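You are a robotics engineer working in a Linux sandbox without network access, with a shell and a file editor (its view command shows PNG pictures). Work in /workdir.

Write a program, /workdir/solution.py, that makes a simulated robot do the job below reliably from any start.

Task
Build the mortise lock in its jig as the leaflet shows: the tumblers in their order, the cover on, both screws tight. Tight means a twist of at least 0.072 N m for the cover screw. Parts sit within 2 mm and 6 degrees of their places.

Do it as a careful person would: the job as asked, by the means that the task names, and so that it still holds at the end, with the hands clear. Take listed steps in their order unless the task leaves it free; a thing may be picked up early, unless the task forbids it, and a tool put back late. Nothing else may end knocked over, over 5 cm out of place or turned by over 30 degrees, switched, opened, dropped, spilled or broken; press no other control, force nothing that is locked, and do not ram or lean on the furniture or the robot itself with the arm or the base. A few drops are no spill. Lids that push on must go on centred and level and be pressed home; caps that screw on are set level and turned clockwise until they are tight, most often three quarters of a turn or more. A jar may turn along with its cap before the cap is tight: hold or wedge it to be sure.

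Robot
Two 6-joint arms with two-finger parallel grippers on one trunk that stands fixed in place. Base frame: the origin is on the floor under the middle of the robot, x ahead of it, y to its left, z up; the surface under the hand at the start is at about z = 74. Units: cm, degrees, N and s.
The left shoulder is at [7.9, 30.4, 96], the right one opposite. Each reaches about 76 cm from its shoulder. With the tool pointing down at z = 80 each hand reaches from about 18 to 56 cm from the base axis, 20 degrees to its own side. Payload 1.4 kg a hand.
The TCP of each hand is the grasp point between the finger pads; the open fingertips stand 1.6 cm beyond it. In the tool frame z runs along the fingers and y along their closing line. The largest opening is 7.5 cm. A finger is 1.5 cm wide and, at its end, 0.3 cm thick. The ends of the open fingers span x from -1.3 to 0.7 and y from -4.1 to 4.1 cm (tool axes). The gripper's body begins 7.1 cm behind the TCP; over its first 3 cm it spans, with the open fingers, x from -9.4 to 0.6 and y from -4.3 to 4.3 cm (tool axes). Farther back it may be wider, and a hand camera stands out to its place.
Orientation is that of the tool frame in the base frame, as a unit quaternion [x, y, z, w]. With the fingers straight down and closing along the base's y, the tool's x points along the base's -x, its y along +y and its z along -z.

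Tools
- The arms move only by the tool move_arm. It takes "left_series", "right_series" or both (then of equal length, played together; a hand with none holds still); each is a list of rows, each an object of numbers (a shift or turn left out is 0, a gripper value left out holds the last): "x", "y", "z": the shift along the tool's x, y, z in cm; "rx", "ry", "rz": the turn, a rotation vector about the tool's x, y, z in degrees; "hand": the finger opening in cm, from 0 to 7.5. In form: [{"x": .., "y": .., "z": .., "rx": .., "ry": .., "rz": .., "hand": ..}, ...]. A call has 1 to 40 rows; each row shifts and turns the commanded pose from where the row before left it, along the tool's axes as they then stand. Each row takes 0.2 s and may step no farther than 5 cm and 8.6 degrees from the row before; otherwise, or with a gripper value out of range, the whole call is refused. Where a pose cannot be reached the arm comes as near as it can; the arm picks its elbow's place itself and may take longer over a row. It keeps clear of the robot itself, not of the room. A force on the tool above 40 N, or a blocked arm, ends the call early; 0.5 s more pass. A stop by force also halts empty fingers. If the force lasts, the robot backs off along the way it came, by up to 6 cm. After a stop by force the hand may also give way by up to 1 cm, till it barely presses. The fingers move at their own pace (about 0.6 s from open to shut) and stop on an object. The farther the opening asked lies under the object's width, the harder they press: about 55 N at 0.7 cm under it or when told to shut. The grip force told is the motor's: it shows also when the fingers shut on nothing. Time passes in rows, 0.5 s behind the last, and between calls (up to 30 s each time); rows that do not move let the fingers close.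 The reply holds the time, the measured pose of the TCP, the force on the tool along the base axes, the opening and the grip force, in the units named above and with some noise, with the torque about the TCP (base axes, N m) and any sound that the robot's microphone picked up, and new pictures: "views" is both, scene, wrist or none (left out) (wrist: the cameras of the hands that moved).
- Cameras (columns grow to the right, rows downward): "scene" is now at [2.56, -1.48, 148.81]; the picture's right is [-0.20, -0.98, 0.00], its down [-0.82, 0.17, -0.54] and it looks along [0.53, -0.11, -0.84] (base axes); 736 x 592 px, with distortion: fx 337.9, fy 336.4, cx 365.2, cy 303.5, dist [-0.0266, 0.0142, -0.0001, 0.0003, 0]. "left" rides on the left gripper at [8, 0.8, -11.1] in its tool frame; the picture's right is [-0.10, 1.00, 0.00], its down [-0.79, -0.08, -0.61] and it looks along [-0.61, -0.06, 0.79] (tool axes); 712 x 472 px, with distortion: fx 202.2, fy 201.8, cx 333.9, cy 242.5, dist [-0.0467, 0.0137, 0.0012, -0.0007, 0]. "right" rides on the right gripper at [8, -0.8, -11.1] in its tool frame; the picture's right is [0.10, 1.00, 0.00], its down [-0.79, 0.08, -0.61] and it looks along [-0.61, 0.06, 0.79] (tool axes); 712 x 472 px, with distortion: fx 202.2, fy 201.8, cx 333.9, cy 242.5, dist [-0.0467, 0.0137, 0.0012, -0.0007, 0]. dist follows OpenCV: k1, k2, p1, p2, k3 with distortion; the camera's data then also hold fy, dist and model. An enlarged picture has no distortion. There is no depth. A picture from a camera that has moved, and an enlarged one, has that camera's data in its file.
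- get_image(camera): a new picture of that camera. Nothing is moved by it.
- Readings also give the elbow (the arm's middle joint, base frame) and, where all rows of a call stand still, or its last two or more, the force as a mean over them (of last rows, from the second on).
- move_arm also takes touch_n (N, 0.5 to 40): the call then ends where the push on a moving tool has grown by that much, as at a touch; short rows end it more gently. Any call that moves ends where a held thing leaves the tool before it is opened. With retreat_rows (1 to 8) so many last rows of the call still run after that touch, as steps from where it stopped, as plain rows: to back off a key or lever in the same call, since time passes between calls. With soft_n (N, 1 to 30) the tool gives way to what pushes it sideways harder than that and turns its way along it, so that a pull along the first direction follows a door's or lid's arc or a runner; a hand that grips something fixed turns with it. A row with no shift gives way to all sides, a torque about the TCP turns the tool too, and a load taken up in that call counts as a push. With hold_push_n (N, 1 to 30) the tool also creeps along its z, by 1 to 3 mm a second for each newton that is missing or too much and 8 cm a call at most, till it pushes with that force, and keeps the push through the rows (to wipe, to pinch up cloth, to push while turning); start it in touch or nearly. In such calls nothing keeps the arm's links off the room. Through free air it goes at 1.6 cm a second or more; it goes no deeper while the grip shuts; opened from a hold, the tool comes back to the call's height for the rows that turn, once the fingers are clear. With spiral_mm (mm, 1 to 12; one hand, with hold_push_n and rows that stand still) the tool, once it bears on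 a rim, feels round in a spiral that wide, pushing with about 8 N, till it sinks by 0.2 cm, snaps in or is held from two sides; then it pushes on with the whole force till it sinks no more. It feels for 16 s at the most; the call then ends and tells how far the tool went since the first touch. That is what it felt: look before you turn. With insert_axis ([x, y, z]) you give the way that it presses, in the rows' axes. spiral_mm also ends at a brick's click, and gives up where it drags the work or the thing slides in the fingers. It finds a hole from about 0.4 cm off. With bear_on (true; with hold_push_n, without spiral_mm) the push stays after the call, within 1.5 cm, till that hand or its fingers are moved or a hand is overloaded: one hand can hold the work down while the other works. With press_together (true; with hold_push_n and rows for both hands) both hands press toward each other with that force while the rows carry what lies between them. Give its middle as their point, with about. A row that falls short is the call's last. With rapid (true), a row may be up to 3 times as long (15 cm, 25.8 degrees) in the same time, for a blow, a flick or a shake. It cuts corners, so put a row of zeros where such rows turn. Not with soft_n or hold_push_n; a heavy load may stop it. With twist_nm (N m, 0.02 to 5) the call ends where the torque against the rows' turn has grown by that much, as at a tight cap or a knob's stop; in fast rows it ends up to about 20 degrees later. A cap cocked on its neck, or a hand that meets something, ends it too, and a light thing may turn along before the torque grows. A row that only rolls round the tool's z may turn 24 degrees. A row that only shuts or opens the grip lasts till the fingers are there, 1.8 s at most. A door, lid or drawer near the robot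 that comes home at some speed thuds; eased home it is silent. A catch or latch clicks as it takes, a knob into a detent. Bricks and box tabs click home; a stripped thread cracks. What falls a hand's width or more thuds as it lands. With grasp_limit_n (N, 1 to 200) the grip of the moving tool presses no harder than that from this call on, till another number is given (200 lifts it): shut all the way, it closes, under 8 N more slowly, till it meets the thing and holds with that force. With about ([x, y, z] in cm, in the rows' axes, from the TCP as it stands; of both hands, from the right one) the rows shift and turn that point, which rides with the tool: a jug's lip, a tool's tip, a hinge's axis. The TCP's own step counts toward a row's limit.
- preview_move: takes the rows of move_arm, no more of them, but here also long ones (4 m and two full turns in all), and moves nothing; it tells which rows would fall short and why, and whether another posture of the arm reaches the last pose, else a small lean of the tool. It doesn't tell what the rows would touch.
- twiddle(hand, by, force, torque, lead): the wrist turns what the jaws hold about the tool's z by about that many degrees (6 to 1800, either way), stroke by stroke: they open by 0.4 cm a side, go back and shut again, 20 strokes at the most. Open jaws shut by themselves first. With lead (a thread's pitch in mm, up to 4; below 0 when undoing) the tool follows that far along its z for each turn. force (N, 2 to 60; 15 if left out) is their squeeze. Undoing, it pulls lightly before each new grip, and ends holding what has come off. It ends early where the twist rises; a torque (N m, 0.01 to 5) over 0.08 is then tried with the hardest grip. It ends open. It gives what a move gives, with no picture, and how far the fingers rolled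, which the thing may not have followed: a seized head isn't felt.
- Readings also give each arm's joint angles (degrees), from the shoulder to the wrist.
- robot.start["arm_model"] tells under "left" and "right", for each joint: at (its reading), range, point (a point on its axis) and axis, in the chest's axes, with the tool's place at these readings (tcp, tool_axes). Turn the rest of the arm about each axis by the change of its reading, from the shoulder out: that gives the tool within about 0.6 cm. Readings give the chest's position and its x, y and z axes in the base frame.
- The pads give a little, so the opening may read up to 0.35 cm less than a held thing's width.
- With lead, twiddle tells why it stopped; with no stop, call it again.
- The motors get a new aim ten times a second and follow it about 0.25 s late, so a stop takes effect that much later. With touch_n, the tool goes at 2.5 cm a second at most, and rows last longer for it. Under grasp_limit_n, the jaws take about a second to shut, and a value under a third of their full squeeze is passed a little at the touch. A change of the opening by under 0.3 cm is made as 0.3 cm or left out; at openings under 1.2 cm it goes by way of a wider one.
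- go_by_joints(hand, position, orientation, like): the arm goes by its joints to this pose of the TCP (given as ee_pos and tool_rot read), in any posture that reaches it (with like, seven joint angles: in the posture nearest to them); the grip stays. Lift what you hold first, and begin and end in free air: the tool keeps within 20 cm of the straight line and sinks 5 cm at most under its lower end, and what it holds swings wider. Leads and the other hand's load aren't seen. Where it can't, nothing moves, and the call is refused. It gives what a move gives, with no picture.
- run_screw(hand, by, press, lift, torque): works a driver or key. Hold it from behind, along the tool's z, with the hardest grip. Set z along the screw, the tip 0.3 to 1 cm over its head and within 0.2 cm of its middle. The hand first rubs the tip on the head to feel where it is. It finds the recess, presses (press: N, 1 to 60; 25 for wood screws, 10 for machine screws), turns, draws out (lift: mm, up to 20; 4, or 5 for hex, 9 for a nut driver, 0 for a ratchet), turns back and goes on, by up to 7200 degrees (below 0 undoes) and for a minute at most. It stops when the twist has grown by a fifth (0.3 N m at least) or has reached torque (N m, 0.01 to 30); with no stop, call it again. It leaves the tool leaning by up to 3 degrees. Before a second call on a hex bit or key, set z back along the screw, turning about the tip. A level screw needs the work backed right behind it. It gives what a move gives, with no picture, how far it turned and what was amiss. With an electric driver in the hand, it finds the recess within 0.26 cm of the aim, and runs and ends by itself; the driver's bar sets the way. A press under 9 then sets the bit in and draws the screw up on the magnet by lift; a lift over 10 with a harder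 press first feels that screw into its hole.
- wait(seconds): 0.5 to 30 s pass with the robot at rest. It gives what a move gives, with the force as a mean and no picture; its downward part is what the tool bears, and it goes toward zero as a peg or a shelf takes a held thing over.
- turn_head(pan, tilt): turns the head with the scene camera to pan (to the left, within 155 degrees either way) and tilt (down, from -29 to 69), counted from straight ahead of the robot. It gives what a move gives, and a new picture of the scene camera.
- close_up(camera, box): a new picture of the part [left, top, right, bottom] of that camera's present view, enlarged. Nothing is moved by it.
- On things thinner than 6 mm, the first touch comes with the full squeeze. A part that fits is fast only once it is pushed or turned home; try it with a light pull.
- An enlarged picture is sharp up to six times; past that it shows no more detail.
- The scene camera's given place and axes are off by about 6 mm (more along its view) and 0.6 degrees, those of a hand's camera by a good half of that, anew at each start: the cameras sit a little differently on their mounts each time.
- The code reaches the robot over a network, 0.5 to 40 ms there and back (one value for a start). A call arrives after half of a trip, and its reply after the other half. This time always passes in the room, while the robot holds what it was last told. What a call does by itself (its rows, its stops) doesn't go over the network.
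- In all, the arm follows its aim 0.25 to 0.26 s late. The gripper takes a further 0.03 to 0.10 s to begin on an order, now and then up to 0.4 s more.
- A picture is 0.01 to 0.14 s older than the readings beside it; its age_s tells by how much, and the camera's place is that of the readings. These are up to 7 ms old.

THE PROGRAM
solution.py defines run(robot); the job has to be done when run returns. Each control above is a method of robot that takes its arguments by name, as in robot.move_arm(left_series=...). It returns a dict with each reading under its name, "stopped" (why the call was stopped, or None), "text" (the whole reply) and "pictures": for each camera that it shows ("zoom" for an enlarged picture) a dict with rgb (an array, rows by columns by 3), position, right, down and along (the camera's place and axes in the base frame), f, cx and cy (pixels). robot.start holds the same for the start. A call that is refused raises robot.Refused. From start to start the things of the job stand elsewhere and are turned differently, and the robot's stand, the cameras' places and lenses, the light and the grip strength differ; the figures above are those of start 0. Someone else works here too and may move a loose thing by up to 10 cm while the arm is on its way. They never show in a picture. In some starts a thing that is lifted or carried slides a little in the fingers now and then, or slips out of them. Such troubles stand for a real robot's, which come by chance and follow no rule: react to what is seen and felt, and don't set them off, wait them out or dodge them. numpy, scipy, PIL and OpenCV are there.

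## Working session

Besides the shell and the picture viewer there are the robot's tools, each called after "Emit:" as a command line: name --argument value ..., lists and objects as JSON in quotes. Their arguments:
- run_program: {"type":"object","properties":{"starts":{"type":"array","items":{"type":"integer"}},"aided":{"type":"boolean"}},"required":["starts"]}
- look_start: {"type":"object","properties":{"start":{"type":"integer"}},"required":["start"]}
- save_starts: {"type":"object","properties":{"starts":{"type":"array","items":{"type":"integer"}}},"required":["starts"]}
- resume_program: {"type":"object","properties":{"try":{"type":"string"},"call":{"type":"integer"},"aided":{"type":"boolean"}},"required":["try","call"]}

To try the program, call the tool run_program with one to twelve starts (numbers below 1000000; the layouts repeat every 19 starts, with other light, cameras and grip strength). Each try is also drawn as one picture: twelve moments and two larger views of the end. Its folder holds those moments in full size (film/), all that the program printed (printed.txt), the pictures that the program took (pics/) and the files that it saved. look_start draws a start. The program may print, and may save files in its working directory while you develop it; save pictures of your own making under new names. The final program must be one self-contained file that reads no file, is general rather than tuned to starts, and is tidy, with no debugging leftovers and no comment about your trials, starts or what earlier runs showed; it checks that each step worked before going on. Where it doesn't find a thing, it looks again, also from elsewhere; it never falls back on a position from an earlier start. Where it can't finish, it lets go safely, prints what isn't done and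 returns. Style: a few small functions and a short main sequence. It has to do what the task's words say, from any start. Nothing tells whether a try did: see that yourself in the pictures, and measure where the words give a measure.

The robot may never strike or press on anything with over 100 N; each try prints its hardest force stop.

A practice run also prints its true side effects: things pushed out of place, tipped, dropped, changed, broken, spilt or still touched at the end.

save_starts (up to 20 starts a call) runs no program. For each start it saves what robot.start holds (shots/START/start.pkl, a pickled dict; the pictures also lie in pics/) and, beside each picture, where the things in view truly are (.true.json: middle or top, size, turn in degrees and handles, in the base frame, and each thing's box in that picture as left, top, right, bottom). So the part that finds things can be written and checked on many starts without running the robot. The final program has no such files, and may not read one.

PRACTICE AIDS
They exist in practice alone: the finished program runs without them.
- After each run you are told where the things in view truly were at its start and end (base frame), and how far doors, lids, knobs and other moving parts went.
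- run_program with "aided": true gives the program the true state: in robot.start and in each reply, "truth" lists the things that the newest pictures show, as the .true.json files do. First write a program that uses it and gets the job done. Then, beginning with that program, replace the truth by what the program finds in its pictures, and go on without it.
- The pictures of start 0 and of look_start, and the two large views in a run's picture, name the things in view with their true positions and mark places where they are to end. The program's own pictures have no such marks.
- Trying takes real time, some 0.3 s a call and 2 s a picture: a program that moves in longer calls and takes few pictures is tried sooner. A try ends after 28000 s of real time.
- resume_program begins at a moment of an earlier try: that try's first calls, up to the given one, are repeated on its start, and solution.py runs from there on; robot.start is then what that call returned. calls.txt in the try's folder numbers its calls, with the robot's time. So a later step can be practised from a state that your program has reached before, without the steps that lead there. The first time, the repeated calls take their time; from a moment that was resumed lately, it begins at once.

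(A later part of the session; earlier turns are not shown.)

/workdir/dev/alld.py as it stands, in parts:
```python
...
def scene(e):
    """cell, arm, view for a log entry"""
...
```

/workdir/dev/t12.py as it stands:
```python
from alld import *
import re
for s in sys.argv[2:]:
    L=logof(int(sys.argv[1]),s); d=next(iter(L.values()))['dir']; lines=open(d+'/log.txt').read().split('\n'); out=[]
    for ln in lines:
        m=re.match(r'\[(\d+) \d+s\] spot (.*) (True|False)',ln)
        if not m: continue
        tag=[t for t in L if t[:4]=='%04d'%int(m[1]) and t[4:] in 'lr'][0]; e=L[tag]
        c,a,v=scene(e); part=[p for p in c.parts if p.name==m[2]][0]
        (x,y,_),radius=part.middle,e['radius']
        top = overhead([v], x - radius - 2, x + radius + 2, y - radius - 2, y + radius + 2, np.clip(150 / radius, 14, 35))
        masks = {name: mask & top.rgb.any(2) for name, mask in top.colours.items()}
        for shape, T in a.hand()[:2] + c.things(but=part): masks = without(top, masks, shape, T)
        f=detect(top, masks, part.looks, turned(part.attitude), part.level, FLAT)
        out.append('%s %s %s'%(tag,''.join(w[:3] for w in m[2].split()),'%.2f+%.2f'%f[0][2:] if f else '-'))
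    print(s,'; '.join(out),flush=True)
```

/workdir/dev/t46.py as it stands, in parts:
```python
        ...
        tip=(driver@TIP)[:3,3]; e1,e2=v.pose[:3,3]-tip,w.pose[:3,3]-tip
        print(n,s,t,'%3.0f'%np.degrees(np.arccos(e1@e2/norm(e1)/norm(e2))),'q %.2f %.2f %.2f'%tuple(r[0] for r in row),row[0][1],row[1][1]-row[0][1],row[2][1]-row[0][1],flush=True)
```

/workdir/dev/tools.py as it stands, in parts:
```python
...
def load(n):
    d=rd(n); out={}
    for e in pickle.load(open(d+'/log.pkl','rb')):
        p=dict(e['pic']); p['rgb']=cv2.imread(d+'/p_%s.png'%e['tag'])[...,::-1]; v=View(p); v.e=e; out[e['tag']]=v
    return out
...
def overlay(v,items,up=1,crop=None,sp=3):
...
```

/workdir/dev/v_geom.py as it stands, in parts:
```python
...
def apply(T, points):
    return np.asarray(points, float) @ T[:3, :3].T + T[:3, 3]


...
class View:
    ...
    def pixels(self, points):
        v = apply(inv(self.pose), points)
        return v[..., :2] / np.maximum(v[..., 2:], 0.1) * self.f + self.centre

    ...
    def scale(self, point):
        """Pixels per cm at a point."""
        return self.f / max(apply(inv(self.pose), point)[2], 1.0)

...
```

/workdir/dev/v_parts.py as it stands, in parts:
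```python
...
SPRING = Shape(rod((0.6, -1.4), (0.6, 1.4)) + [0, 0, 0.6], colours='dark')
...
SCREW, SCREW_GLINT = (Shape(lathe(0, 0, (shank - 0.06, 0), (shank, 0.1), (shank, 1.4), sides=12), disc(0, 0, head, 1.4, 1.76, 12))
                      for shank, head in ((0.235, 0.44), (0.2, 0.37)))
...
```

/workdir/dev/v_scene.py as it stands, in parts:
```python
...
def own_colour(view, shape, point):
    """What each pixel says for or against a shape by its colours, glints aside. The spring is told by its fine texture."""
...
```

```bash
cd /workdir/dev; ./lg 071_start212 "^left_\|^right_\|^right j\|^chest\|^head\|BLOCKED\|settle\|post_obs\| lock [01]\|seated\|noted" | sed -n '/===== left screw/,$p' | cut -c1-170 | head -150; cat /tmp/t12.py; cat show.py | head -50
```

```text
405 ===== left screw
418 choose_move left screw right w .92 pick h-144 t-28 place h-24 t52 e75
420 guesses ['1.54', '1.22', '0.96', '0.85', '0.85']
420 refine 0420r q .71 [.03 -. -. .04 -.05 1.67]
420 spot left screw True [36.96 -50.94 74.37] yaw -146 down [.99 . -.13]
420 choose_move left screw right w .92 pick h-146 t-30 place h-24 t52 e75
422 ground 74.14780743536491 74.45552447095454
425 at grasp [-.2 .25 .04]
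426 grip 0 .78 50.7
428 refine 0428r q .68 [-.12 -.14 -.18 2.67 -1.96 -3.35]
432 refine 0431r,0432l q .76 [-.25 .07 -.01 -.29 .36 -.36]
437 refine 0436r,0437l q .77 [.14 -.06 .05 -2.09 -7.04 -.08]
446 refine 0445r,0446l q .72 [-.04 .02 .33 2.11 5.83 -.72]
449 refine 0448r,0449l q .80 [.1 -.06 -.34 -1.68 -4.08 .54]
451 grip 1.38 1.38 .1
454 refine 0453r,0454l q .79 [-.02 -.01 -.15 -.19 .25 2.81]
454 ===== right screw
454 choose_move right screw right w .92 pick h-129 t-30 place h72 t50 e88
456 guesses ['1.42', '1.25', '1.13', '1.00', '0.99']
456 refine 0456r q .63 [.01 -.02 -. .01 -.01 -1.38]
456 spot right screw True [30.09 -28.63 74.36] yaw -138 down [.99 . -.15]
456 choose_move right screw right w .92 pick h42 t-5 place h60 t-6 e114
458 guesses ['1.42', '1.17', '1.17', '1.11', '0.98']
458 refine 0458r q .61 [-.26 -.24 -. .09 -.06 5.94]
458 spot right screw True [29.71 -28.52 74.38] yaw -121 down [.98 -. -.18]
458 choose_move right screw right w .92 pick h-122 t-29 place h72 t50 e88
460 guesses ['1.39', '1.21', '1.04', '1.00', '0.99']
460 refine 0460r q .63 [.05 -.04 . -.07 .06 -6.86]
460 spot right screw True [30.07 -28.58 74.36] yaw -138 down [.99 -. -.16]
460 choose_move right screw right w .92 pick h42 t7 place h40 t6 e85
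462 guesses ['1.44', '1.20', '1.19', '1.04', '1.00']
462 refine 0462r q .60 [-.02 -.07 -. -. .02 1.29]
462 spot right screw True [29.97 -28.3 74.36] yaw -122 down [.99 . -.17]
462 choose_move right screw right w .92 pick h-122 t-28 place h72 t52 e89
464 guesses ['1.36', '1.21', '1.00', '0.98', '0.95']
464 refine 0464r q .65 [. -.01 -. -.02 .02 -.04]
464 spot right screw True [30.13 -28.66 74.36] yaw -128 down [.99 . -.15]
466 ground 73.99487921011456 74.45915108066842
471 at grasp [-.21 .11 .1 ]
472 grip 0 .0 39.1
473 grip 1.92 1.89 .0
474 grasp:1697 < shift_part:2112 < fit_part:2134 < persist:2157 Setback('the fingers did not close on the right screw')
474 choose_move right screw right w .92 pick h-128 t-29 place h72 t52 e89
476 guesses ['1.44', '1.01', '0.97', '0.92', '0.89']
476 refine 0476r q .66 [-.03 .01 . -.09 .03 -2.46]
476 spot right screw True [30.29 -28.12 74.88] yaw -106 down [.98 -. -.2 ]
476 choose_move right screw right w .92 pick h-106 t-31 place h72 t48 e86
478 guesses ['1.13', '1.38', '0.99', '0.96', '0.94']
478 refine 0478r q .30 [.06 .2 -. -.01 . -.59]
478 spot right screw False
479 guesses ['1.28', '1.58', '1.24', '1.14', '1.09']
479 refine 0479r q .42 [.02 .28 . . -. -1.71]
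479 spot right screw False
479 approach:1664 < shift_part:2109 < fit_part:2134 < persist:2157 Setback('the right screw is not where it was')
492 choose_move right screw right w .92 pick h-98 t-34 place h72 t46 e85
494 guesses ['1.18', '1.06', '1.02', '0.94', '1.41']
494 refine 0494r q .38 [-.18 .06 . .01 .01 7.54]
494 spot right screw False
495 guesses ['1.37', '1.23', '1.20', '1.15', '1.06']
495 refine 0495r q .49 [-. -.06 -. -. . 1.81]
495 spot right screw False
495 approach:1664 < shift_part:2109 < fit_part:2134 < persist:2157 Setback('the right screw is not where it was')
507 choose_move right screw right w .92 pick h-98 t-34 place h72 t46 e85
509 guesses ['1.19', '1.10', '1.08', '0.88', '1.38']
509 refine 0509r q .42 [-.18 .07 . -.01 .01 6.35]
509 spot right screw False
510 guesses ['1.31', '1.21', '1.16', '1.15', '1.02']
510 refine 0510r q .38 [-.04 -.07 . . . .59]
510 spot right screw False
510 approach:1664 < shift_part:2109 < fit_part:2134 < persist:2157 Setback('the right screw is not where it was')
522 choose_move right screw right w .92 pick h-98 t-34 place h72 t46 e85
524 guesses ['1.16', '1.01', '1.00', '0.95', '1.41']
524 refine 0524r q .40 [.02 .23 . -. .01 -1.19]
524 spot right screw False
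525 guesses ['1.38', '1.28', '1.15', '1.08', '1.08']
525 refine 0525r q .50 [.03 .12 . . . 2.25]
525 spot right screw True [27.11 -31.35 74.37] yaw -90 down [.98 . -.17]
525 choose_move right screw right w .92 pick h-90 t-30 place h72 t50 e88
527 ground 73.63246237291223 74.48500143216727
533 at grasp [-.1 -.01 .06]
534 grip 0 .0 39.3
535 grip 1.92 1.89 .1
536 grasp:1697 < shift_part:2112 < fit_part:2134 < persist:2157 Setback('the fingers did not close on the right screw')
536 choose_move right screw right w .92 pick h-90 t-30 place h72 t50 e88
538 guesses ['0.96', '0.90', '0.89', '0.87', '0.84']
538 spot right screw False
539 guesses ['1.31', '1.21', '1.15', '1.10', '1.01']
539 refine 0539r q .00 [-. . -. -. -. -.]
539 spot right screw False
539 approach:1664 < shift_part:2109 < fit_part:2134 < persist:2157 Setback('the right screw is not where it was')
551 choose_move right screw right w .92 pick h-98 t-34 place h72 t46 e85
553 guesses ['1.03', '0.87', '1.12', '1.09', '1.44']
553 refine 0553r q .39 [-.02 -.19 . -.01 .01 .11]
553 spot right screw False
554 guesses ['1.34', '1.10', '1.09', '1.09', '1.21']
554 refine 0554r q .49 [.02 -.09 -. -. -. .37]
554 spot right screw False
554 approach:1664 < shift_part:2109 < fit_part:2134 < persist:2157 Setback('the right screw is not where it was')
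566 choose_move right screw right w .92 pick h-98 t-34 place h72 t46 e85
568 guesses ['0.97', '0.95', '1.32', '1.03', '1.43']
568 refine 0568r q .40 [.02 .15 . -. -. -2.79]
568 spot right screw False
569 guesses ['1.29', '1.18', '1.14', '1.28', '1.17']
569 refine 0569r q .50 [. -.24 . -. . 1.25]
569 spot right screw True [40.36 -36.47 74.87] yaw -79 down [.98 . -.17]
569 choose_move right screw right w .92 pick h-79 t-34 place h72 t46 e85
571 guesses ['0.60', '0.53', '0.48', '0.46', '0.44']
571 spot right screw False
572 guesses ['1.33', '1.21', '1.13', '0.94', '0.93']
572 refine 0572r q .00 [. . -. . -. .]
572 spot right screw False
572 approach:1664 < shift_part:2109 < fit_part:2134 < persist:2157 Setback('the right screw is not where it was')
584 choose_move right screw right w .92 pick h-98 t-34 place h72 t46 e85
586 guesses ['1.16', '0.95', '1.03', '0.89', '1.45']
586 refine 0586r q .39 [-.09 .06 . . . -4.5 ]
586 spot right screw False
587 guesses ['1.23', '1.10', '1.10', '1.24', '1.09']
587 refine 0587r q .54 [-.02 -.09 -. -. . 2.88]
587 spot right screw True [39.99 -35.75 74.87] yaw -77 down [.98 . -.18]
587 choose_move right screw right w 1.8 pick h13 t12 place h-70 t12 e82
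589 guesses ['0.65', '0.62', '0.59', '0.57', '0.50']
589 spot right screw False
590 guesses ['1.31', '1.20', '1.17', '1.10', '1.58']
590 refine 0590r q .75 [-.05 .45 . -.01 . .4 ]
590 spot right screw True [44.37 -40.09 74.87] yaw 93 down [.98 -. -.18]
590 choose_move right screw None
590 choose_move right screw right w 1.8 pick h3 t36 place h-10 t36 e98
592 guesses ['1.18', '1.13', '1.07', '1.06', '0.80']
592 refine 0592r q .39 [-. .01 . -.04 . .94]
592 spot right screw False
593 guesses ['1.22', '1.12', '1.12', '1.03', '1.03']
593 refine 0593r q .57 [.36 .04 . -.03 -.01 1.91]
593 spot right screw True [44.42 -39.75 74.87] yaw 105 down [.99 -. -.17]
593 choose_move right screw right w 1.9 pick h-20 t24 place h-45 t24 e85
595 guesses ['1.12', '1.10', '1.07', '1.05', '0.82']
595 refine 0595r q .32 [.12 -. . -.04 -. 12.48]
595 spot right screw False
596 guesses ['1.26', '1.12', '1.05', '1.05', '0.95']
596 refine 0596r q .67 [.09 -.05 . -.01 .01 -4.66]
596 spot right screw True [44.41 -39.29 74.87] yaw 91 down [.98 -. -.18]
596 choose_move right screw right w 1.9 pick h-34 t30 place h-45 t30 e94
598 ground 74.22451962787393 74.98865277804043
603 at grasp [-.12 -.05 -.03]
604 grip 0 .0 39.2
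605 grip 2.9 2.89 .0
606 grasp:1697 < shift_part:2112 < fit_part:2134 < persist:2157 Setback('the fingers did not close on the right screw')
606 choose_move right screw right w 1.9 pick h-34 t12 place h-45 t12 e82
608 guesses []
608 spot right screw False
609 guesses ['1.23', '1.19', '1.03', '1.01', '0.90']
import sys,re; sys.path.insert(0,'/workdir/dev')
from alld import *
import alld; alld.say=lambda *a:0
L=logof(70,'198'); c,a,v=scene(L['0379r']); c.top=scene(L['0013top'])[2]
print(spot_on_bench(c,a,c.cover,c.cover.middle,2.5) is not None)
L=logof(70,'192')
for t in '0205l','0271l':
    c,a,v=scene(L[t]); c.top=scene(L['0013top'])[2]; p=c.parts[3]; print(t,spot_on_bench(c,a,p,p.middle,2.5) is not None)
L=logof(70,'200'); c,a,top=scene(L['0849top'])
alld.survey=lambda r: top; alld.park=lambda c: 0
take_stock(c); print([(p.name,p.middle.round(1),p.vague) for p in c.screws], len(c.rests))
#!/usr/bin/env python3
"""show.py run[:start] cols tags... : pictures with the state's overlay (r: raw)"""
from alld import *
n,_,s=sys.argv[1].partition(':'); L=logof(int(n),s or None); cols=int(sys.argv[2]); ims=[]; tags=list(L)
for t in sys.argv[3:]:
    raw=t.startswith('r'); t=t.lstrip('r'); t=[k for k in tags if k.startswith('%04d'%int(t))][0]
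    c,a,v=scene(L[t]); v.pose=L[t].get('anchored',v.pose)
    items=L[t].get('fitted'); items=[((c.parts+[c.driver])[i].shape,T) for i,T in items] if items else [(s,T) for s,T in c.blockers() if s in [p.shape for p in c.parts+[c.driver]]]
    im=v.rgb[...,::-1].copy() if raw else overlay(v,items+([(LOCK,c.lock)] if 'anchored' in L[t] and os.environ.get('LOCK') else []),sp=4)
    im=cv2.resize(im,(712,472),interpolation=cv2.INTER_AREA); cv2.putText(im,t,(5,20),0,.7,(0,255,255),2); ims.append(im)
while len(ims)%cols: ims.append(ims[0]*0)
im=np.vstack([np.hstack(ims[k:k+cols]) for k in range(0,len(ims),cols)]); f=min(1,float(os.environ.get('W',1500))/im.shape[1])
cv2.imwrite('/tmp/a.png',cv2.resize(im,None,fx=f,fy=f,interpolation=cv2.INTER_AREA))
```

```bash
cd /workdir/dev; ./show.py 71:212 3 456 458 464 476 478 494 590 596 609; cat alld.py | head -120; cat x_log.py x_log2.py | head -150
```

```text
from tools import *
for n in 'v_geom v_case v_parts v_chain v_arm v_scene v_kit v_cell v_hand v_drive v_job'.split():
    if os.path.exists('/workdir/dev/'+n+'.py'): exec(compile(open('/workdir/dev/'+n+'.py').read(),n,'exec'))
import tools; tools.View=View
def restore(c,s):
    c.lock,c.leaflet,c.rack=s['lock'],s['leaflet'],s['rack']; c.rests=[(Shape(x),np.eye(4)) for x in s['rests']]
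    if c.rack is not None: c.driver.pose=c.rack@c.driver.seat
    for p,(T,d) in zip(c.parts+[c.driver],s['parts']): p.pose,p.done=T,d
    for a,d in zip(c.arms,s['arms']):
        a.q,a.command,a.width,a.errors,a.eye,a.fixes=d['q'],d['command'],d['width'],d['errors'],d['eye'],d['fixes']; a.load=[((c.parts+[c.driver])[i].shape,h) for i,h in d['load']]
    if c.arms[0].fixes: c.stand=shift(*np.mean([(inv(undo)-a.chain.pose(q))[:3,3] for a in c.arms for q,undo in a.fixes],0))
def scene(e):
    """cell, arm, view for a log entry"""
    class R: start=pickle.load(open('/workdir/shots/0/start.pkl','rb'))
    if os.path.exists(e['dir']+'/start.pkl'): R.start=pickle.load(open(e['dir']+'/start.pkl','rb'))
    c=Cell(R); restore(c,e['state'])
    if 'f' not in e: return c,None,None
    v=View(dict(rgb=cv2.imread(e['dir']+'/p_%s.jpg'%e['tag'])[...,::-1],f=e['f'],cx=e['centre'][0],cy=e['centre'][1]),e['pose'])
    a=c.arms[e['tag'][-1]=='r']; a.look=lambda *x: v
    return c,a,v


import sys,pickle,time,builtins,traceback
np.set_printoptions(suppress=True,linewidth=200,precision=2)
LOG=[]; CELL=[None]; T0=time.time()
def keep(v,tag,**k):
    LOG.append(dict(tag=tag,f=v.f,centre=v.centre,pose=v.pose,**k)); v.tag=tag
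    cv2.imwrite('p_%s.jpg'%tag,v.rgb[...,::-1],[cv2.IMWRITE_JPEG_QUALITY,97])
    return v
def snap():
    c=CELL[0]
    return dict(lock=c.lock,leaflet=c.leaflet,rack=c.rack,rests=[s.corners for s,_ in c.rests],parts=[(p.pose,p.done) for p in c.parts+[c.driver]],
        arms=[dict(q=a.q,command=a.command,width=a.width,errors=a.errors,eye=a.eye,fixes=list(a.fixes),load=[([p.shape for p in c.parts+[c.driver]].index(s),h) for s,h in a.load]) for a in c.arms],calls=NCALL[0])
def restore(c,s,move=True):
    c.lock,c.leaflet,c.rack=s['lock'],s['leaflet'],s['rack']; c.rests=[(Shape(x),np.eye(4)) for x in s['rests']]
    if c.rack is not None: c.driver.pose=c.rack@c.driver.seat
    for p,(T,d) in zip(c.parts+[c.driver],s['parts']): p.pose,p.done=T,d
    for a,d in zip(c.arms,s['arms']):
        a.q,a.command,a.width,a.errors,a.eye,a.fixes=d['q'],d['command'],d['width'],d['errors'],d['eye'],d['fixes']; a.load=[((c.parts+[c.driver])[i].shape,h) for i,h in d['load']]
    if c.arms[0].fixes: c.stand=shift(*np.mean([(inv(undo)-a.chain.pose(q))[:3,3] for a in c.arms for q,undo in a.fixes],0))
NCALL=[0]
class Counting:
    def __init__(s,r): s.r=r; s.start=r.start; s.Refused=r.Refused
    def __getattr__(s,n):
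        f=getattr(s.r,n)
        def g(*a,**k):
            NCALL[0]+=1; out=f(*a,**k)
            if out.get('stopped'): say('  STOPPED',n,out['stopped'])
            return out
        return g
def trace(): return ' < '.join('%s:%d'%(f.name,f.lineno) for f in traceback.extract_tb(sys.exc_info()[2])[::-1] if f.name!='g')+' '+repr(sys.exc_info()[1])
def save():
    pickle.dump(LOG,open('log.pkl','wb'))
OUT=open('log.txt','w')
def say(*a): builtins.print('[%d %.0fs]'%(NCALL[0],time.time()-T0),*a,file=OUT,flush=True)
_look=Arm.look
def look(self,point,radius):
    return keep(_look(self,point,radius),'%04d%s'%(NCALL[0],self.side[0]),state=snap(),point=point,radius=radius)
Arm.look=look
_survey=survey
def survey(robot): return keep(_survey(robot),'%04dtop'%NCALL[0],state=snap())
_init=Cell.__init__
def init(self,robot):
    _init(self,Counting(robot)); CELL[0]=self
    pickle.dump(dict(robot.start,pictures={k:dict(p,rgb=np.zeros(p['rgb'].shape[:2]+(0,))) for k,p in robot.start['pictures'].items()}),open('start.pkl','wb'))
Cell.__init__=init
_vol=view_of_lock
def view_of_lock(cell,arm,point,radius,*a,**k):
    before=arm.tool()@arm.eye; v,q=_vol(cell,arm,point,radius,*a,**k)
    say('lock',v.tag,'q %.2f'%q,as_six(shift(*-np.array(point))@v.pose@inv(before)@shift(*point))); LOG[-1]['anchored']=v.pose
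    return v,q
_ff=find_fingers
def find_fingers(arm):
    e=arm.eye; _ff(arm); say('eye',as_six(arm.eye@inv(e)))


def traced(name,show):
    f=globals()[name]
    def g(*a,**k):
        t=time.time(); out=f(*a,**k)
        try: say(name,*show(out,*a,**k))
        except Exception as e: say(name,'??',repr(e))
        return out
    globals()[name]=g
def tilt_of(T): return np.degrees(np.arccos(np.clip(abs(T[2,2]),0,1)))
def gdesc(T):
    h=np.degrees(np.arctan2(-T[0,1],T[1,1])); return 'h%.0f t%.0f'%(h,np.degrees(np.arcsin(T[0,2]*np.cos(np.radians(h))+T[1,2]*np.sin(np.radians(h)))))
traced('choose_move',lambda o,c,p,*a,**k:[p.name,None] if o is None else [p.name,o[0].side,'w',o[2],'pick',gdesc(p.pose@o[1]),'place',gdesc(o[3]@o[1]),'e%.0f'%o[0].joints_for(o[3]@o[1])[2]])
def fitted(v,s,T):
    if s is RACK: return 'rack'
    for e in LOG[-4:]:
        if e['tag'] in [x.tag for x in v]: e['fitted']=[([p.shape for p in CELL[0].parts+[CELL[0].driver]].index(SCREW if s is SCREW_GLINT else s),T)]
    return ','.join(x.tag for x in v)
traced('refine',lambda o,v,s,T,*a,**k:[fitted(v,s,o[0]),'q %.2f'%o[1],as_six(shift(*-apply(T,s.middle))@o[0]@inv(T)@shift(*apply(T,s.middle)))])
traced('spot',lambda o,c,a,p,*r:[p.name,o,*([p.middle,'yaw %.0f'%yaw_of(p.pose),'down',-p.pose[2,:3]] if o else [])])
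traced('seated',lambda o,p,T,s,*a:[o,len(a)>2 and 'c' or '',as_six(shift(*-apply(s,p.shape.middle))@T@inv(s)@shift(*apply(s,p.shape.middle)))])
traced('post_observer',lambda o,c,a,q,m,*e:[gdesc(a.other.tool()),((a.other.tool()@a.other.eye)[:3,3]-m.mean(0)).round(),'own',((a.tool(q)@a.eye)[:3,3]-m.mean(0)).round()])
_settle=Arm.settle
def settle(self,T,*a,**k):
    seq=[]; f=self.follow
    def g(path,*b,**kk):
        r=f(path,*b,**kk); seq.append(','.join('%.0f'%x for x in ((self.tool()-T)@self.tip)[:3,3]*100)); return r
    self.follow=g
    try: r=_settle(self,T,*a,**k)
    finally: del self.follow
    say('  settle',' '.join(seq)); return r
Arm.settle=settle
_grip=Arm.grip
def grip(self,w,*a,**k):
    _grip(self,w,*a,**k); say('  grip',round(w,2),self.width,self.reply[self.side+'_gripper_force'])
Arm.grip=grip
def mark(tag): LOG.append(dict(tag=tag,state=snap())); say('=====',tag); save()
def resumed(robot,n,tag,start='*'):
    import glob
    cell=Cell.__new__(Cell); d=glob.glob('/workdir/runs/%03d_start%s'%(n,start))[0]
    class R: start=pickle.load(open(d+'/start.pkl','rb'))
    _init(cell,R); CELL[0]=cell; cell.robot=Counting(robot); pickle.dump(R.start,open('start.pkl','wb'))
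    L={e['tag']:e for e in pickle.load(open(d+'/log.pkl','rb'))}; restore(cell,L[tag]['state']); NCALL[0]=L[tag]['state']['calls']
    for a in cell.arms: a.robot=cell.robot
    e=[e for t,e in L.items() if t.endswith('top')][-1]
    cell.top=keep(View(dict(rgb=cv2.imread(d+'/p_%s.jpg'%e['tag'])[...,::-1],f=e['f'],cx=e['centre'][0],cy=e['centre'][1]),e['pose']),e['tag'],state=snap())
    return cell
```

View /tmp/a.png

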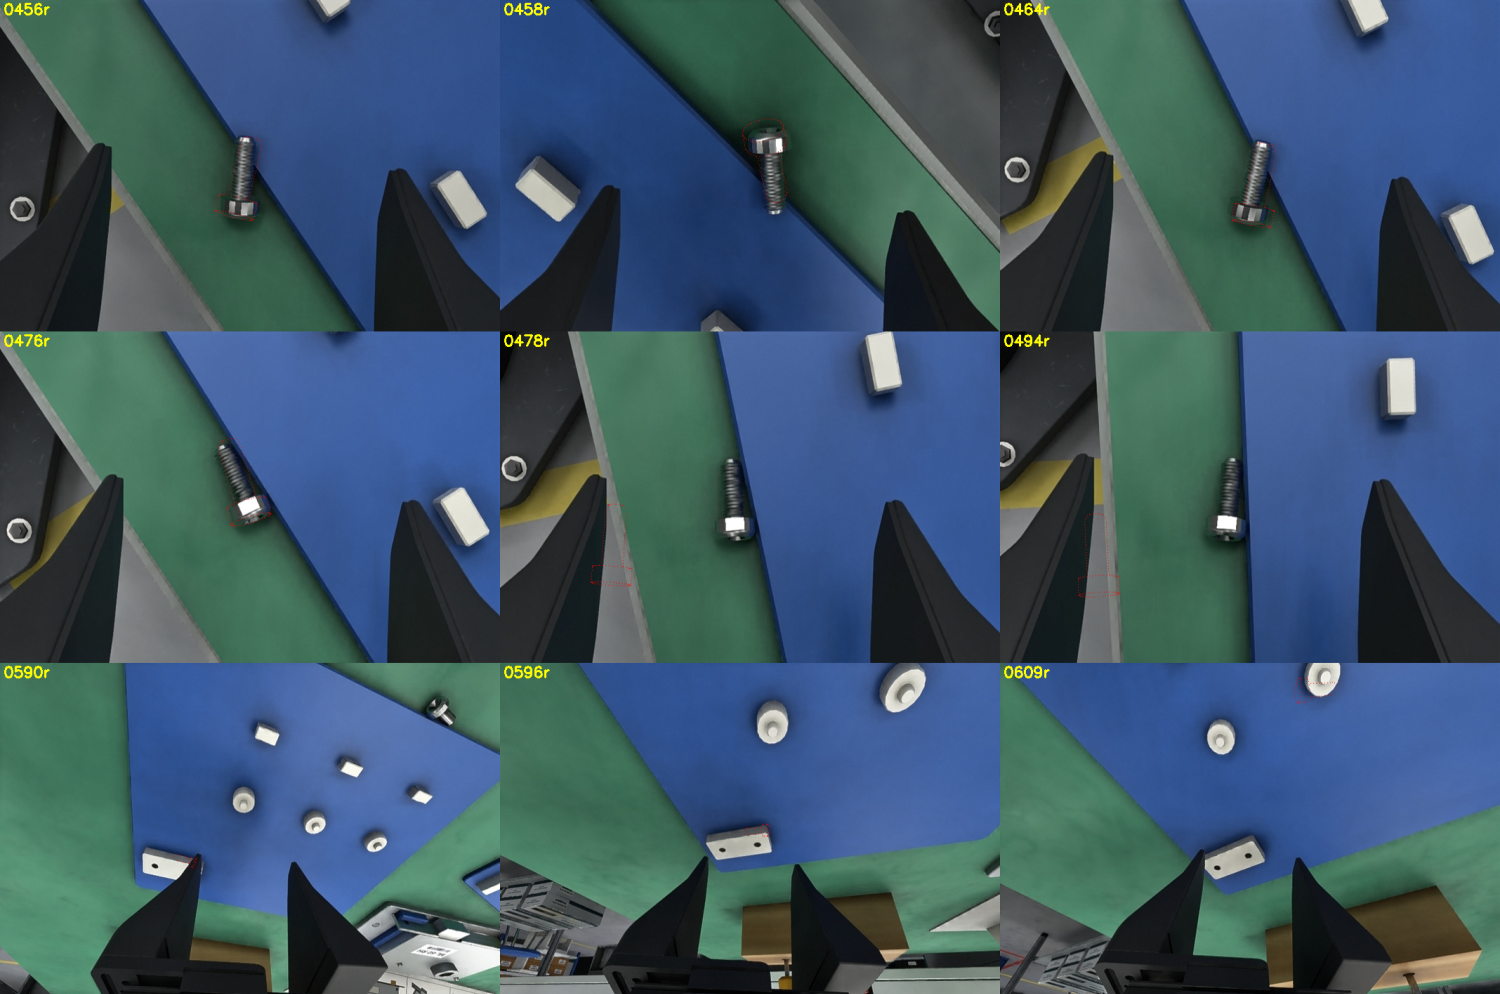

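```bash
cd /workdir/dev; cat tools.py | head -60; ls /workdir/runs | awk -F_ '{print $1}' | uniq -c | tail -12; cat p2; cat > /tmp/c1.py <<'E'
import sys,glob,pickle; sys.path.insert(0,'/workdir/dev')
from alld import *
rows=[]
for d in sorted(glob.glob('/workdir/runs/06[5-9]_*')+glob.glob('/workdir/runs/07*_*')):
    if not os.path.exists(d+'/log.pkl'): continue
    for e in pickle.load(open(d+'/log.pkl','rb')):
        if 'fitted' in e and e['fitted'][0][0] in (12,13) and 'anchored' not in e and not any(a['load'] for a in e['state']['arms']):
            rows.append((d,e['tag'],round(e['radius'],1)))
pickle.dump(rows,open('/tmp/screwviews.pkl','wb'))
from collections import Counter
print(len(rows),Counter(r[2] for r in rows))
E
python3 /tmp/c1.py
```

```text
import pickle,json,glob,os,sys,time
from v_geom import *
from sheet import sheet
np.set_printoptions(suppress=True,linewidth=200,precision=3)
def rd(n): return glob.glob('/workdir/runs/%03d_*'%n)[0]
def load(n):
    d=rd(n); out={}
    for e in pickle.load(open(d+'/log.pkl','rb')):
        p=dict(e['pic']); p['rgb']=cv2.imread(d+'/p_%s.png'%e['tag'])[...,::-1]; v=View(p); v.e=e; out[e['tag']]=v
    return out
def loadpic(f):
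    p=json.load(open(f+'.json')); p['rgb']=cv2.imread(f+'.png')[...,::-1]; return View(p)
def rectify(v,T,z,x0,x1,y0,y1,s,grid=1):
    xs=np.arange(x1,x0,-1/s);ys=np.arange(y1,y0,-1/s)
    P=np.stack(np.broadcast_arrays(xs[:,None],ys[None],z),-1)
    im=cv2.remap(v.rgb,v.pixels(apply(T,P)).astype(np.float32),None,cv2.INTER_CUBIC)[...,::-1].copy()
    o=im.copy()
    for x in np.arange(np.ceil(x0/grid)*grid,x1,grid):
        r=int(round((x1-x)*s));cv2.line(o,(0,r),(im.shape[1],r),(0,255,255),1);cv2.putText(im,'%g'%round(x,2),(0,r-2),0,.4,(0,0,255),1)
    for y in np.arange(np.ceil(y0/grid)*grid,y1,grid):
        c=int(round((y1-y)*s));cv2.line(o,(c,0),(c,im.shape[0]),(0,255,255),1);cv2.putText(im,'%g'%round(y,2),(c+2,10),0,.4,(0,0,255),1)
    return cv2.addWeighted(im,.75,o,.25,0)
def overlay(v,items,up=1,crop=None,sp=3):
    im=v.rgb[...,::-1].copy()
    if up!=1: im=cv2.resize(im,None,fx=up,fy=up,interpolation=cv2.INTER_CUBIC)
    allp=[]
    for k,(S,T) in enumerate(items):
        eye=apply(inv(T),v.pose[:3,3]); P,_=S.edges(eye,sp/up/v.scale(apply(T,S.middle))); px=v.pixels(apply(T,P)); px=px[v.holds(px,0)]; allp.append(px)
        q=np.round((px+.5)*up-.5).astype(int); im[q[:,1],q[:,0]]=[(0,0,255),(0,255,255),(255,0,255),(0,255,0)][k%4]
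    if crop is not None and len(allp[0]):
        a=(np.maximum(allp[0].min(0)-crop,0)*up).astype(int);b=((allp[0].max(0)+crop)*up).astype(int); im=im[a[1]:b[1],a[0]:b[0]]
    return im

def match_edges(view, pixels, normals, spread):
    """Offset of the likeliest picture edge from each model edge point, and a weight for it."""
    reach = int(2.5 * spread + 2)
    step = view.steps(pixels, normals, reach)
    left, mid, right = step[:, :-2], step[:, 1:-1], step[:, 2:]
    peak = (mid >= left) & (mid > right)
    offset = np.arange(1 - reach, reach) + (0.5 * (right - left) / np.maximum(2 * mid - left - right, 1e-6)).clip(-1, 1)
    score = peak * mid ** 2 / (mid ** 2 + 25) * mid ** 0.25 / 2 * np.exp(-0.5 * (offset / spread) ** 2)
    best = score.argmax(1)
    rows = np.arange(len(best))
    return offset[rows, best], score[rows, best]


def load2(n,start=None):
    d=glob.glob('/workdir/runs/%03d_start%s'%(n,'*' if start is None else start))[0]; out={}
    for e in pickle.load(open(d+'/log.pkl','rb')):
        v=View(dict(rgb=cv2.imread(d+'/p_%s.png'%e['tag'])[...,::-1],f=e['f'],cx=e['centre'][0],cy=e['centre'][1]),e['pose']); v.e=e; out[e['tag']]=v
    return out

def tops():
    out={}
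    for d in sorted(glob.glob('/workdir/runs/01[4-5]_start*')):
        n,s=os.path.basename(d).split('_start'); out[int(s)]=lambda n=int(n),s=s: load2(n,s)['top']
    return out
def truth(s):
    out={}
    for f in glob.glob('/workdir/shots/%d/**/*.true.json'%(s%19),recursive=True):
      1 060
      1 061
      1 062
      1 063
      1 064
      1 065
      1 066
      4 067
     12 068
      6 069
     12 070
     12 071
#!/bin/bash
export OMP_NUM_THREADS=1 OPENBLAS_NUM_THREADS=1; f=$1; shift
(timeout 570 python3 $f 0 "$@" > /tmp/o0 2>&1 & timeout 570 python3 $f 1 "$@" > /tmp/o1 2>&1; wait); cat /tmp/o0 /tmp/o1 | sort -n
384 Counter({np.float64(3.5): 242, np.float64(12.0): 142})
```

```bash
cd /workdir/dev; cat > /tmp/c2.py <<'E'
import sys,glob,pickle; sys.path.insert(0,'/workdir/dev')
from alld import *
import alld; alld.say=lambda *a:0
rows=[r for r in pickle.load(open('/tmp/screwviews.pkl','rb')) if r[2]<4]
out=[];Ls={}
SH=np.c_[np.random.default_rng(0).uniform(-.12,.12,(150,2)),np.linspace(.2,1.3,150)]
for d,tag,r in rows:
    if d not in Ls: Ls={d:{e['tag']:dict(e,dir=d) for e in pickle.load(open(d+'/log.pkl','rb'))}}
    e=Ls[d][tag]; c,a,v=scene(e); T=e['fitted'][0][1]; m=apply(T,SCREW.middle)
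    f=own_colour(v,SPRING,m); x,y=v.pixels(apply(T,SCREW.inside)).astype(int).clip(0,v.size-1).T
    x2,y2=v.pixels(apply(T,SH)).astype(int).clip(0,v.size-1).T
    im=overlay(v,[(SCREW_GLINT,T)],sp=4); p=v.pixels(m); s=v.scale(m)
    M=np.array([[40/s,0,60-p[0]*40/s],[0,40/s,60-p[1]*40/s]]); crop=cv2.warpAffine(cv2.GaussianBlur(im,(0,0),.7),M,(120,120))
    out.append((f[y,x].mean(),f[y2,x2].mean(),d[-12:].replace('_start',':').strip('/'),tag,crop,s))
pickle.dump(out,open('/tmp/tex.pkl','wb'))
out.sort(key=lambda o:o[0]); print(np.round([o[0] for o in out],2))
ims=[]
for o in out[:96]:
    im=o[4].copy(); cv2.putText(im,'%.2f %.2f'%o[:2],(2,11),0,.38,(0,255,255),1); cv2.putText(im,o[2][1:]+' '+o[3][1:],(2,117),0,.38,(0,255,255),1); ims.append(im)
cv2.imwrite('/tmp/a.png',np.vstack([np.hstack(ims[k:k+12]) for k in range(0,96,12)]))
E
time python3 /tmp/c2.py
```

```text
[-0.29 -0.29 -0.29 -0.29 -0.29 -0.29 -0.29 -0.29 -0.28 -0.28 -0.28 -0.28 -0.28 -0.28 -0.28 -0.28 -0.28 -0.28 -0.28 -0.28 -0.27 -0.27 -0.27 -0.27 -0.27 -0.27 -0.27 -0.27 -0.26 -0.26 -0.26 -0.26 -0.26
 -0.26 -0.26 -0.26 -0.26 -0.26 -0.25 -0.25 -0.25 -0.25 -0.25 -0.24 -0.24 -0.24 -0.23 -0.21 -0.2  -0.19 -0.18 -0.18 -0.14 -0.13 -0.13 -0.13 -0.12 -0.12 -0.12 -0.11 -0.11 -0.11 -0.11 -0.11 -0.1  -0.1
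 -0.1  -0.1  -0.09 -0.09 -0.09 -0.08 -0.08 -0.08 -0.08 -0.08 -0.08 -0.08 -0.07 -0.07 -0.07 -0.07 -0.07 -0.07 -0.06 -0.06 -0.06 -0.06 -0.06 -0.06 -0.06 -0.06 -0.06 -0.06 -0.06 -0.06 -0.06 -0.06 -0.05
 -0.05 -0.05 -0.05 -0.04 -0.04 -0.04 -0.04 -0.04 -0.04 -0.03 -0.03 -0.03 -0.03 -0.03 -0.03 -0.03 -0.03 -0.02 -0.02 -0.02 -0.02 -0.02 -0.02 -0.02 -0.02 -0.02 -0.02 -0.02 -0.01 -0.01 -0.01 -0.01 -0.01
 -0.01 -0.01 -0.01 -0.01 -0.01 -0.01 -0.01 -0.01 -0.01 -0.01 -0.01 -0.   -0.   -0.   -0.   -0.   -0.   -0.    0.    0.    0.    0.01  0.01  0.01  0.01  0.01  0.02  0.02  0.02  0.02  0.02  0.02  0.03
  0.03  0.03  0.03  0.03  0.03  0.03  0.03  0.03  0.03  0.04  0.04  0.04  0.04  0.04  0.04  0.05  0.05  0.05  0.05  0.05  0.05  0.05  0.05  0.05  0.05  0.05  0.05  0.06  0.06  0.06  0.06  0.06  0.06
  0.06  0.07  0.07  0.07  0.07  0.07  0.07  0.08  0.08  0.08  0.08  0.09  0.09  0.1   0.1   0.1   0.1   0.1   0.11  0.11  0.11  0.11  0.12  0.12  0.12  0.12  0.12  0.12  0.13  0.13  0.13  0.13  0.14
  0.14  0.14  0.14  0.16  0.16  0.18  0.18  0.18  0.2   0.22  0.22]
real	0m45.808s
user	0m45.689s
sys	0m0.300s
```

View /tmp/a.png

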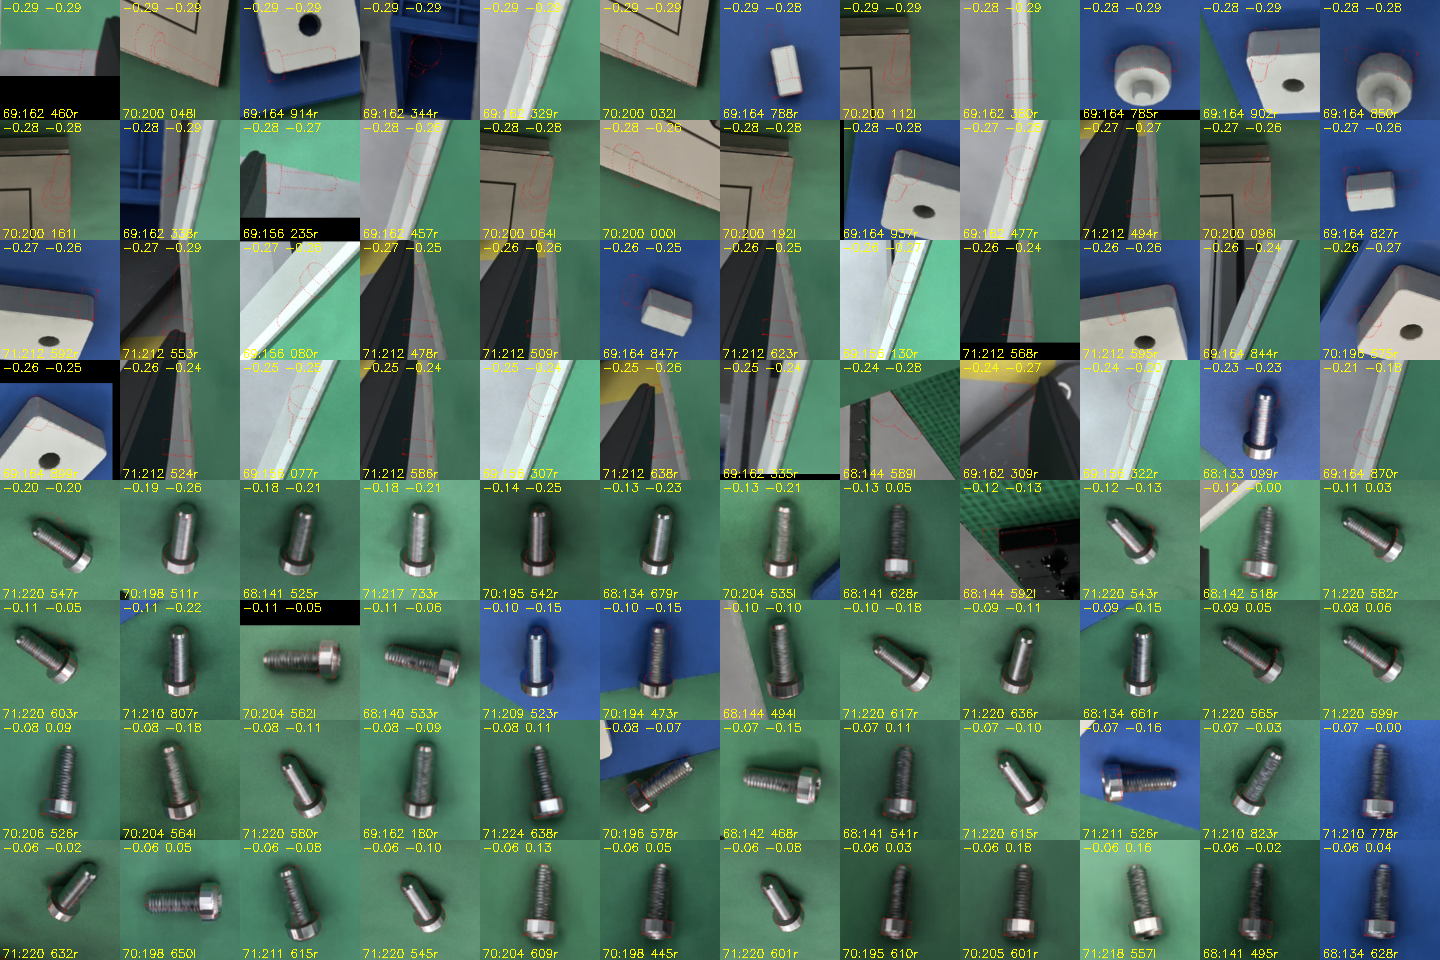

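```bash
cd /workdir/dev; cat > /tmp/c3.py <<'E'
import sys,glob,pickle; sys.path.insert(0,'/workdir/dev')
from alld import *
import alld; alld.say=lambda *a:0
rows=[r for r in pickle.load(open('/tmp/screwviews.pkl','rb')) if r[2]<4]
tex=pickle.load(open('/tmp/tex.pkl','rb'))
false=np.array([t[0]<-0.205 and not (t[2].endswith('68:133') and t[3]=='1099r') or t[3]=='0592l' for t in tex])
out=[];Ls={}
for d,tag,r in rows:
    if d not in Ls: Ls={d:{e['tag']:dict(e,dir=d) for e in pickle.load(open(d+'/log.pkl','rb'))}}
    e=Ls[d][tag]; c,a,v=scene(e); T=e['fitted'][0][1]; m=apply(T,SCREW.middle)
    x,y=v.pixels(apply(T,SCREW.inside)).astype(int).clip(0,v.size-1).T
    light = np.log(cv2.GaussianBlur(v.rgb.max(2).astype(np.float32), (0, 0), 0.7) + 8); o=[]
    for k in (0.15,0.2,0.27):
        kernel = cv2.getStructuringElement(cv2.MORPH_ELLIPSE, (2 * int(k * v.scale(m)) + 1,) * 2)
        t=cv2.morphologyEx(light, cv2.MORPH_CLOSE, kernel) - cv2.morphologyEx(light, cv2.MORPH_OPEN, kernel)
        o+=[t[y,x].clip(0,.5).mean(),np.median(t[y,x]),cv2.morphologyEx(t, cv2.MORPH_OPEN, kernel).clip(0, 0.5)[y,x].mean()]
    out.append(o)
out=np.array(out)
for k in range(9): print(k,'false top',np.sort(out[false,k])[-6:],'true low',np.sort(out[~false,k])[:6])
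E
time python3 /tmp/c3.py
```

```text
0 false top [0.124 0.129 0.133 0.138 0.149 0.21 ] true low [0.244 0.255 0.261 0.266 0.274 0.284]
1 false top [0.086 0.096 0.108 0.12  0.178 0.19 ] true low [0.173 0.21  0.236 0.244 0.261 0.266]
2 false top [0.042 0.049 0.052 0.052 0.075 0.15 ] true low [0.055 0.087 0.09  0.101 0.103 0.133]
3 false top [0.153 0.155 0.171 0.189 0.191 0.234] true low [0.31  0.317 0.327 0.334 0.346 0.346]
4 false top [0.132 0.14  0.159 0.181 0.219 0.255] true low [0.316 0.334 0.367 0.368 0.374 0.38 ]
5 false top [0.058 0.059 0.061 0.072 0.078 0.154] true low [0.1   0.127 0.142 0.146 0.147 0.165]
6 false top [0.21  0.27  0.275 0.299 0.399 0.426] true low [0.371 0.377 0.383 0.383 0.385 0.404]
7 false top [0.228 0.265 0.285 0.39  0.416 0.771] true low [0.488 0.492 0.514 0.517 0.527 0.538]
8 false top [0.067 0.068 0.069 0.083 0.265 0.363] true low [0.15  0.159 0.159 0.162 0.19  0.208]
real	1m15.384s
user	1m15.364s
sys	0m0.156s
```

```bash
cd /workdir/dev; F="^left_\|^right_\|^right j\|^chest\|^head\|BLOCKED\|settle\|post_obs\| lock [01]\|seated\|noted"; ./lg 071_start210 "$F" | sed -n '/===== spring/,/===== follower/p' | cut -c1-170 | head -90
```

```text
179 ===== spring
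179 choose_move spring left w 1.2 pick h91 t-24 place h120 t-24 e114
181 guesses ['1.49', '1.44', '1.13', '1.13', '0.84']
183 spot spring False
184 guesses ['1.62', '1.60', '1.35', '1.30', '1.23']
186 spot spring False
186 approach:1664 < shift_part:2109 < fit_part:2134 < persist:2157 Setback('the spring is not where it was')
199 stock spring 1.28
199 stock follower 1.13
199 choose_move spring right w 1.2 pick h-91 t-6 place h60 t-6 e54
201 guesses ['1.27', '1.24', '0.61', '0.58', '0.49']
203 spot spring False
204 guesses ['1.08', '1.07', '1.06', '1.05', '0.85']
208 spot spring False
208 approach:1664 < shift_part:2109 < fit_part:2134 < persist:2157 Setback('the spring is not where it was')
220 stock follower 1.14
220 stock spring 1.18
222 guesses ['0.77', '0.75', '0.74', '0.73', '0.72']
222 spot spring False
224 guesses []
224 spot spring False
227 guesses ['1.33', '1.31', '1.21', '1.18', '1.17']
231 spot spring False
235 refine 0234r,0235l q .00 [-. -. . -. -. -.]
235 refine 0234r,0235l q .00 [. . . -. -. -.]
235 refine 0234r,0235l q .00 [. . . -. . .]
235 refine 0234r,0235l q .00 [. . -. -. . -.]
235 refine 0234r,0235l q .00 [. -. . -. . .]
235 refine 0234r,0235l q .00 [. -. . . -. -.]
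235 refine 0234r,0235l q .00 [. . . -. . -.]
235 refine 0234r,0235l q .00 [-. . -. -. -. .]
235 refine 0234r,0235l q .00 [. . -. -. . -.]
235 refine 0234r,0235l q .76 [-.04 -.08 .09 2.5 1.7 .75]
235 refine 0234r,0235l q .67 [-.1 .08 -.23 1.77 -.2 -.16]
235 refine 0234r,0235l q .68 [.01 .04 -.32 .66 .19 -.4 ]
235 refine 0234r,0235l q .64 [.13 .11 -.22 1.14 .54 .1 ]
235 refine 0234r,0235l q .55 [.08 .01 .35 -.83 .99 .97]
235 refine 0234r,0235l q .54 [.06 .07 .23 .99 1.48 .6 ]
235 refine 0234r,0235l q .57 [-.01 -.09 .01 1.6 1.95 1.13]
235 refine 0234r,0235l q .72 [.11 .01 -.13 1.51 -1.66 .79]
235 rummaged []
235 spot spring False
238 guesses []
238 spot spring False
240 guesses ['1.25', '1.24', '1.16', '1.16', '1.11']
244 spot spring False
251 refine 0250l,0251r q .55 [.07 .11 -.02 .19 .48 1.91]
251 refine 0250l,0251r q .55 [.06 .08 .01 .23 .2 -.24]
251 refine 0250l,0251r q .52 [-.18 .05 -.08 -.85 .33 -2.18]
251 refine 0250l,0251r q .55 [-.2 .07 -.02 -.61 -3.13 -2.78]
251 refine 0250l,0251r q .55 [-.17 .05 -.07 -.01 -.99 -.68]
251 refine 0250l,0251r q .55 [.08 .08 .01 -.89 -.14 .6 ]
251 refine 0250l,0251r q .59 [-.02 -. -.23 -.44 1.13 -.45]
251 refine 0250l,0251r q .54 [.05 -.02 -.28 .43 1.38 1.65]
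251 refine 0250l,0251r q .58 [-.02 -. -.23 -1.24 1.18 1.9 ]
251 refine 0250l,0251r q .39 [-.03 .01 -.08 -.65 .41 1.5 ]
251 refine 0250l,0251r q .40 [-.04 .01 -.08 -1.28 1.34 2.04]
251 refine 0250l,0251r q .38 [-.03 . -.07 .14 1.05 2.66]
251 refine 0250l,0251r q .41 [.08 -.08 -.01 1.75 .56 -1.66]
251 refine 0250l,0251r q .39 [.01 -.15 .01 1.16 .22 .65]
251 refine 0250l,0251r q .39 [.04 -.08 -.04 .09 -.38 -2.11]
251 refine 0250l,0251r q .39 [-.03 -.01 -.07 -1.74 1.36 2.74]
251 refine 0250l,0251r q .39 [-.1 -.05 -.05 .23 -1.26 -2.48]
251 rummaged []
251 spot spring False
254 guesses []
254 spot spring False
256 guesses ['1.42', '1.40', '1.32', '1.30', '1.30']
260 spot spring False
262 guesses ['1.52', '1.41', '1.11', '1.09', '1.03']
264 refine 0262l q .89 [-.01 -. -. -. .02 .12]
264 spot spring True [37.81 19.43 75.11] yaw 1 down [.01 . -1. ]
264 choose_move spring left w 1.2 pick h1 t17 place h0 t18 e80
266 guesses ['1.51', '1.47', '1.20', '1.18', '1.15']
268 refine 0266l q .58 [-.04 -. -. .02 .19 .14]
268 spot spring True [37.36 19.43 75.14] yaw -5 down [.04 -. -1. ]
268 choose_move spring left w 1.2 pick h-5 t16 place h0 t18 e80
274 at grasp [.08 -.02 -.17]
275 grip 0 1.01 57.4
277 refine 0277l q .73 [.41 -.05 -.1 .23 .49 .66]
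281 refine 0280l,0281r q .81 [-.07 -.01 .01 .66 3.52 -1.08]
287 refine 0286l,0287r q .77 [-.01 .01 .02 .3 .58 .61]
290 refine 0289l,0290r q .75 [-.13 -.01 -.3 . 2.65 -.59]
293 refine 0292l,0293r q .80 [.13 -.02 -.1 -.29 -1.66 .15]
295 grip 1.61 1.64 .1
298 spot spring True [43.58 -.09 75.64] yaw 0 down [. . -1.]
298 ===== follower
```

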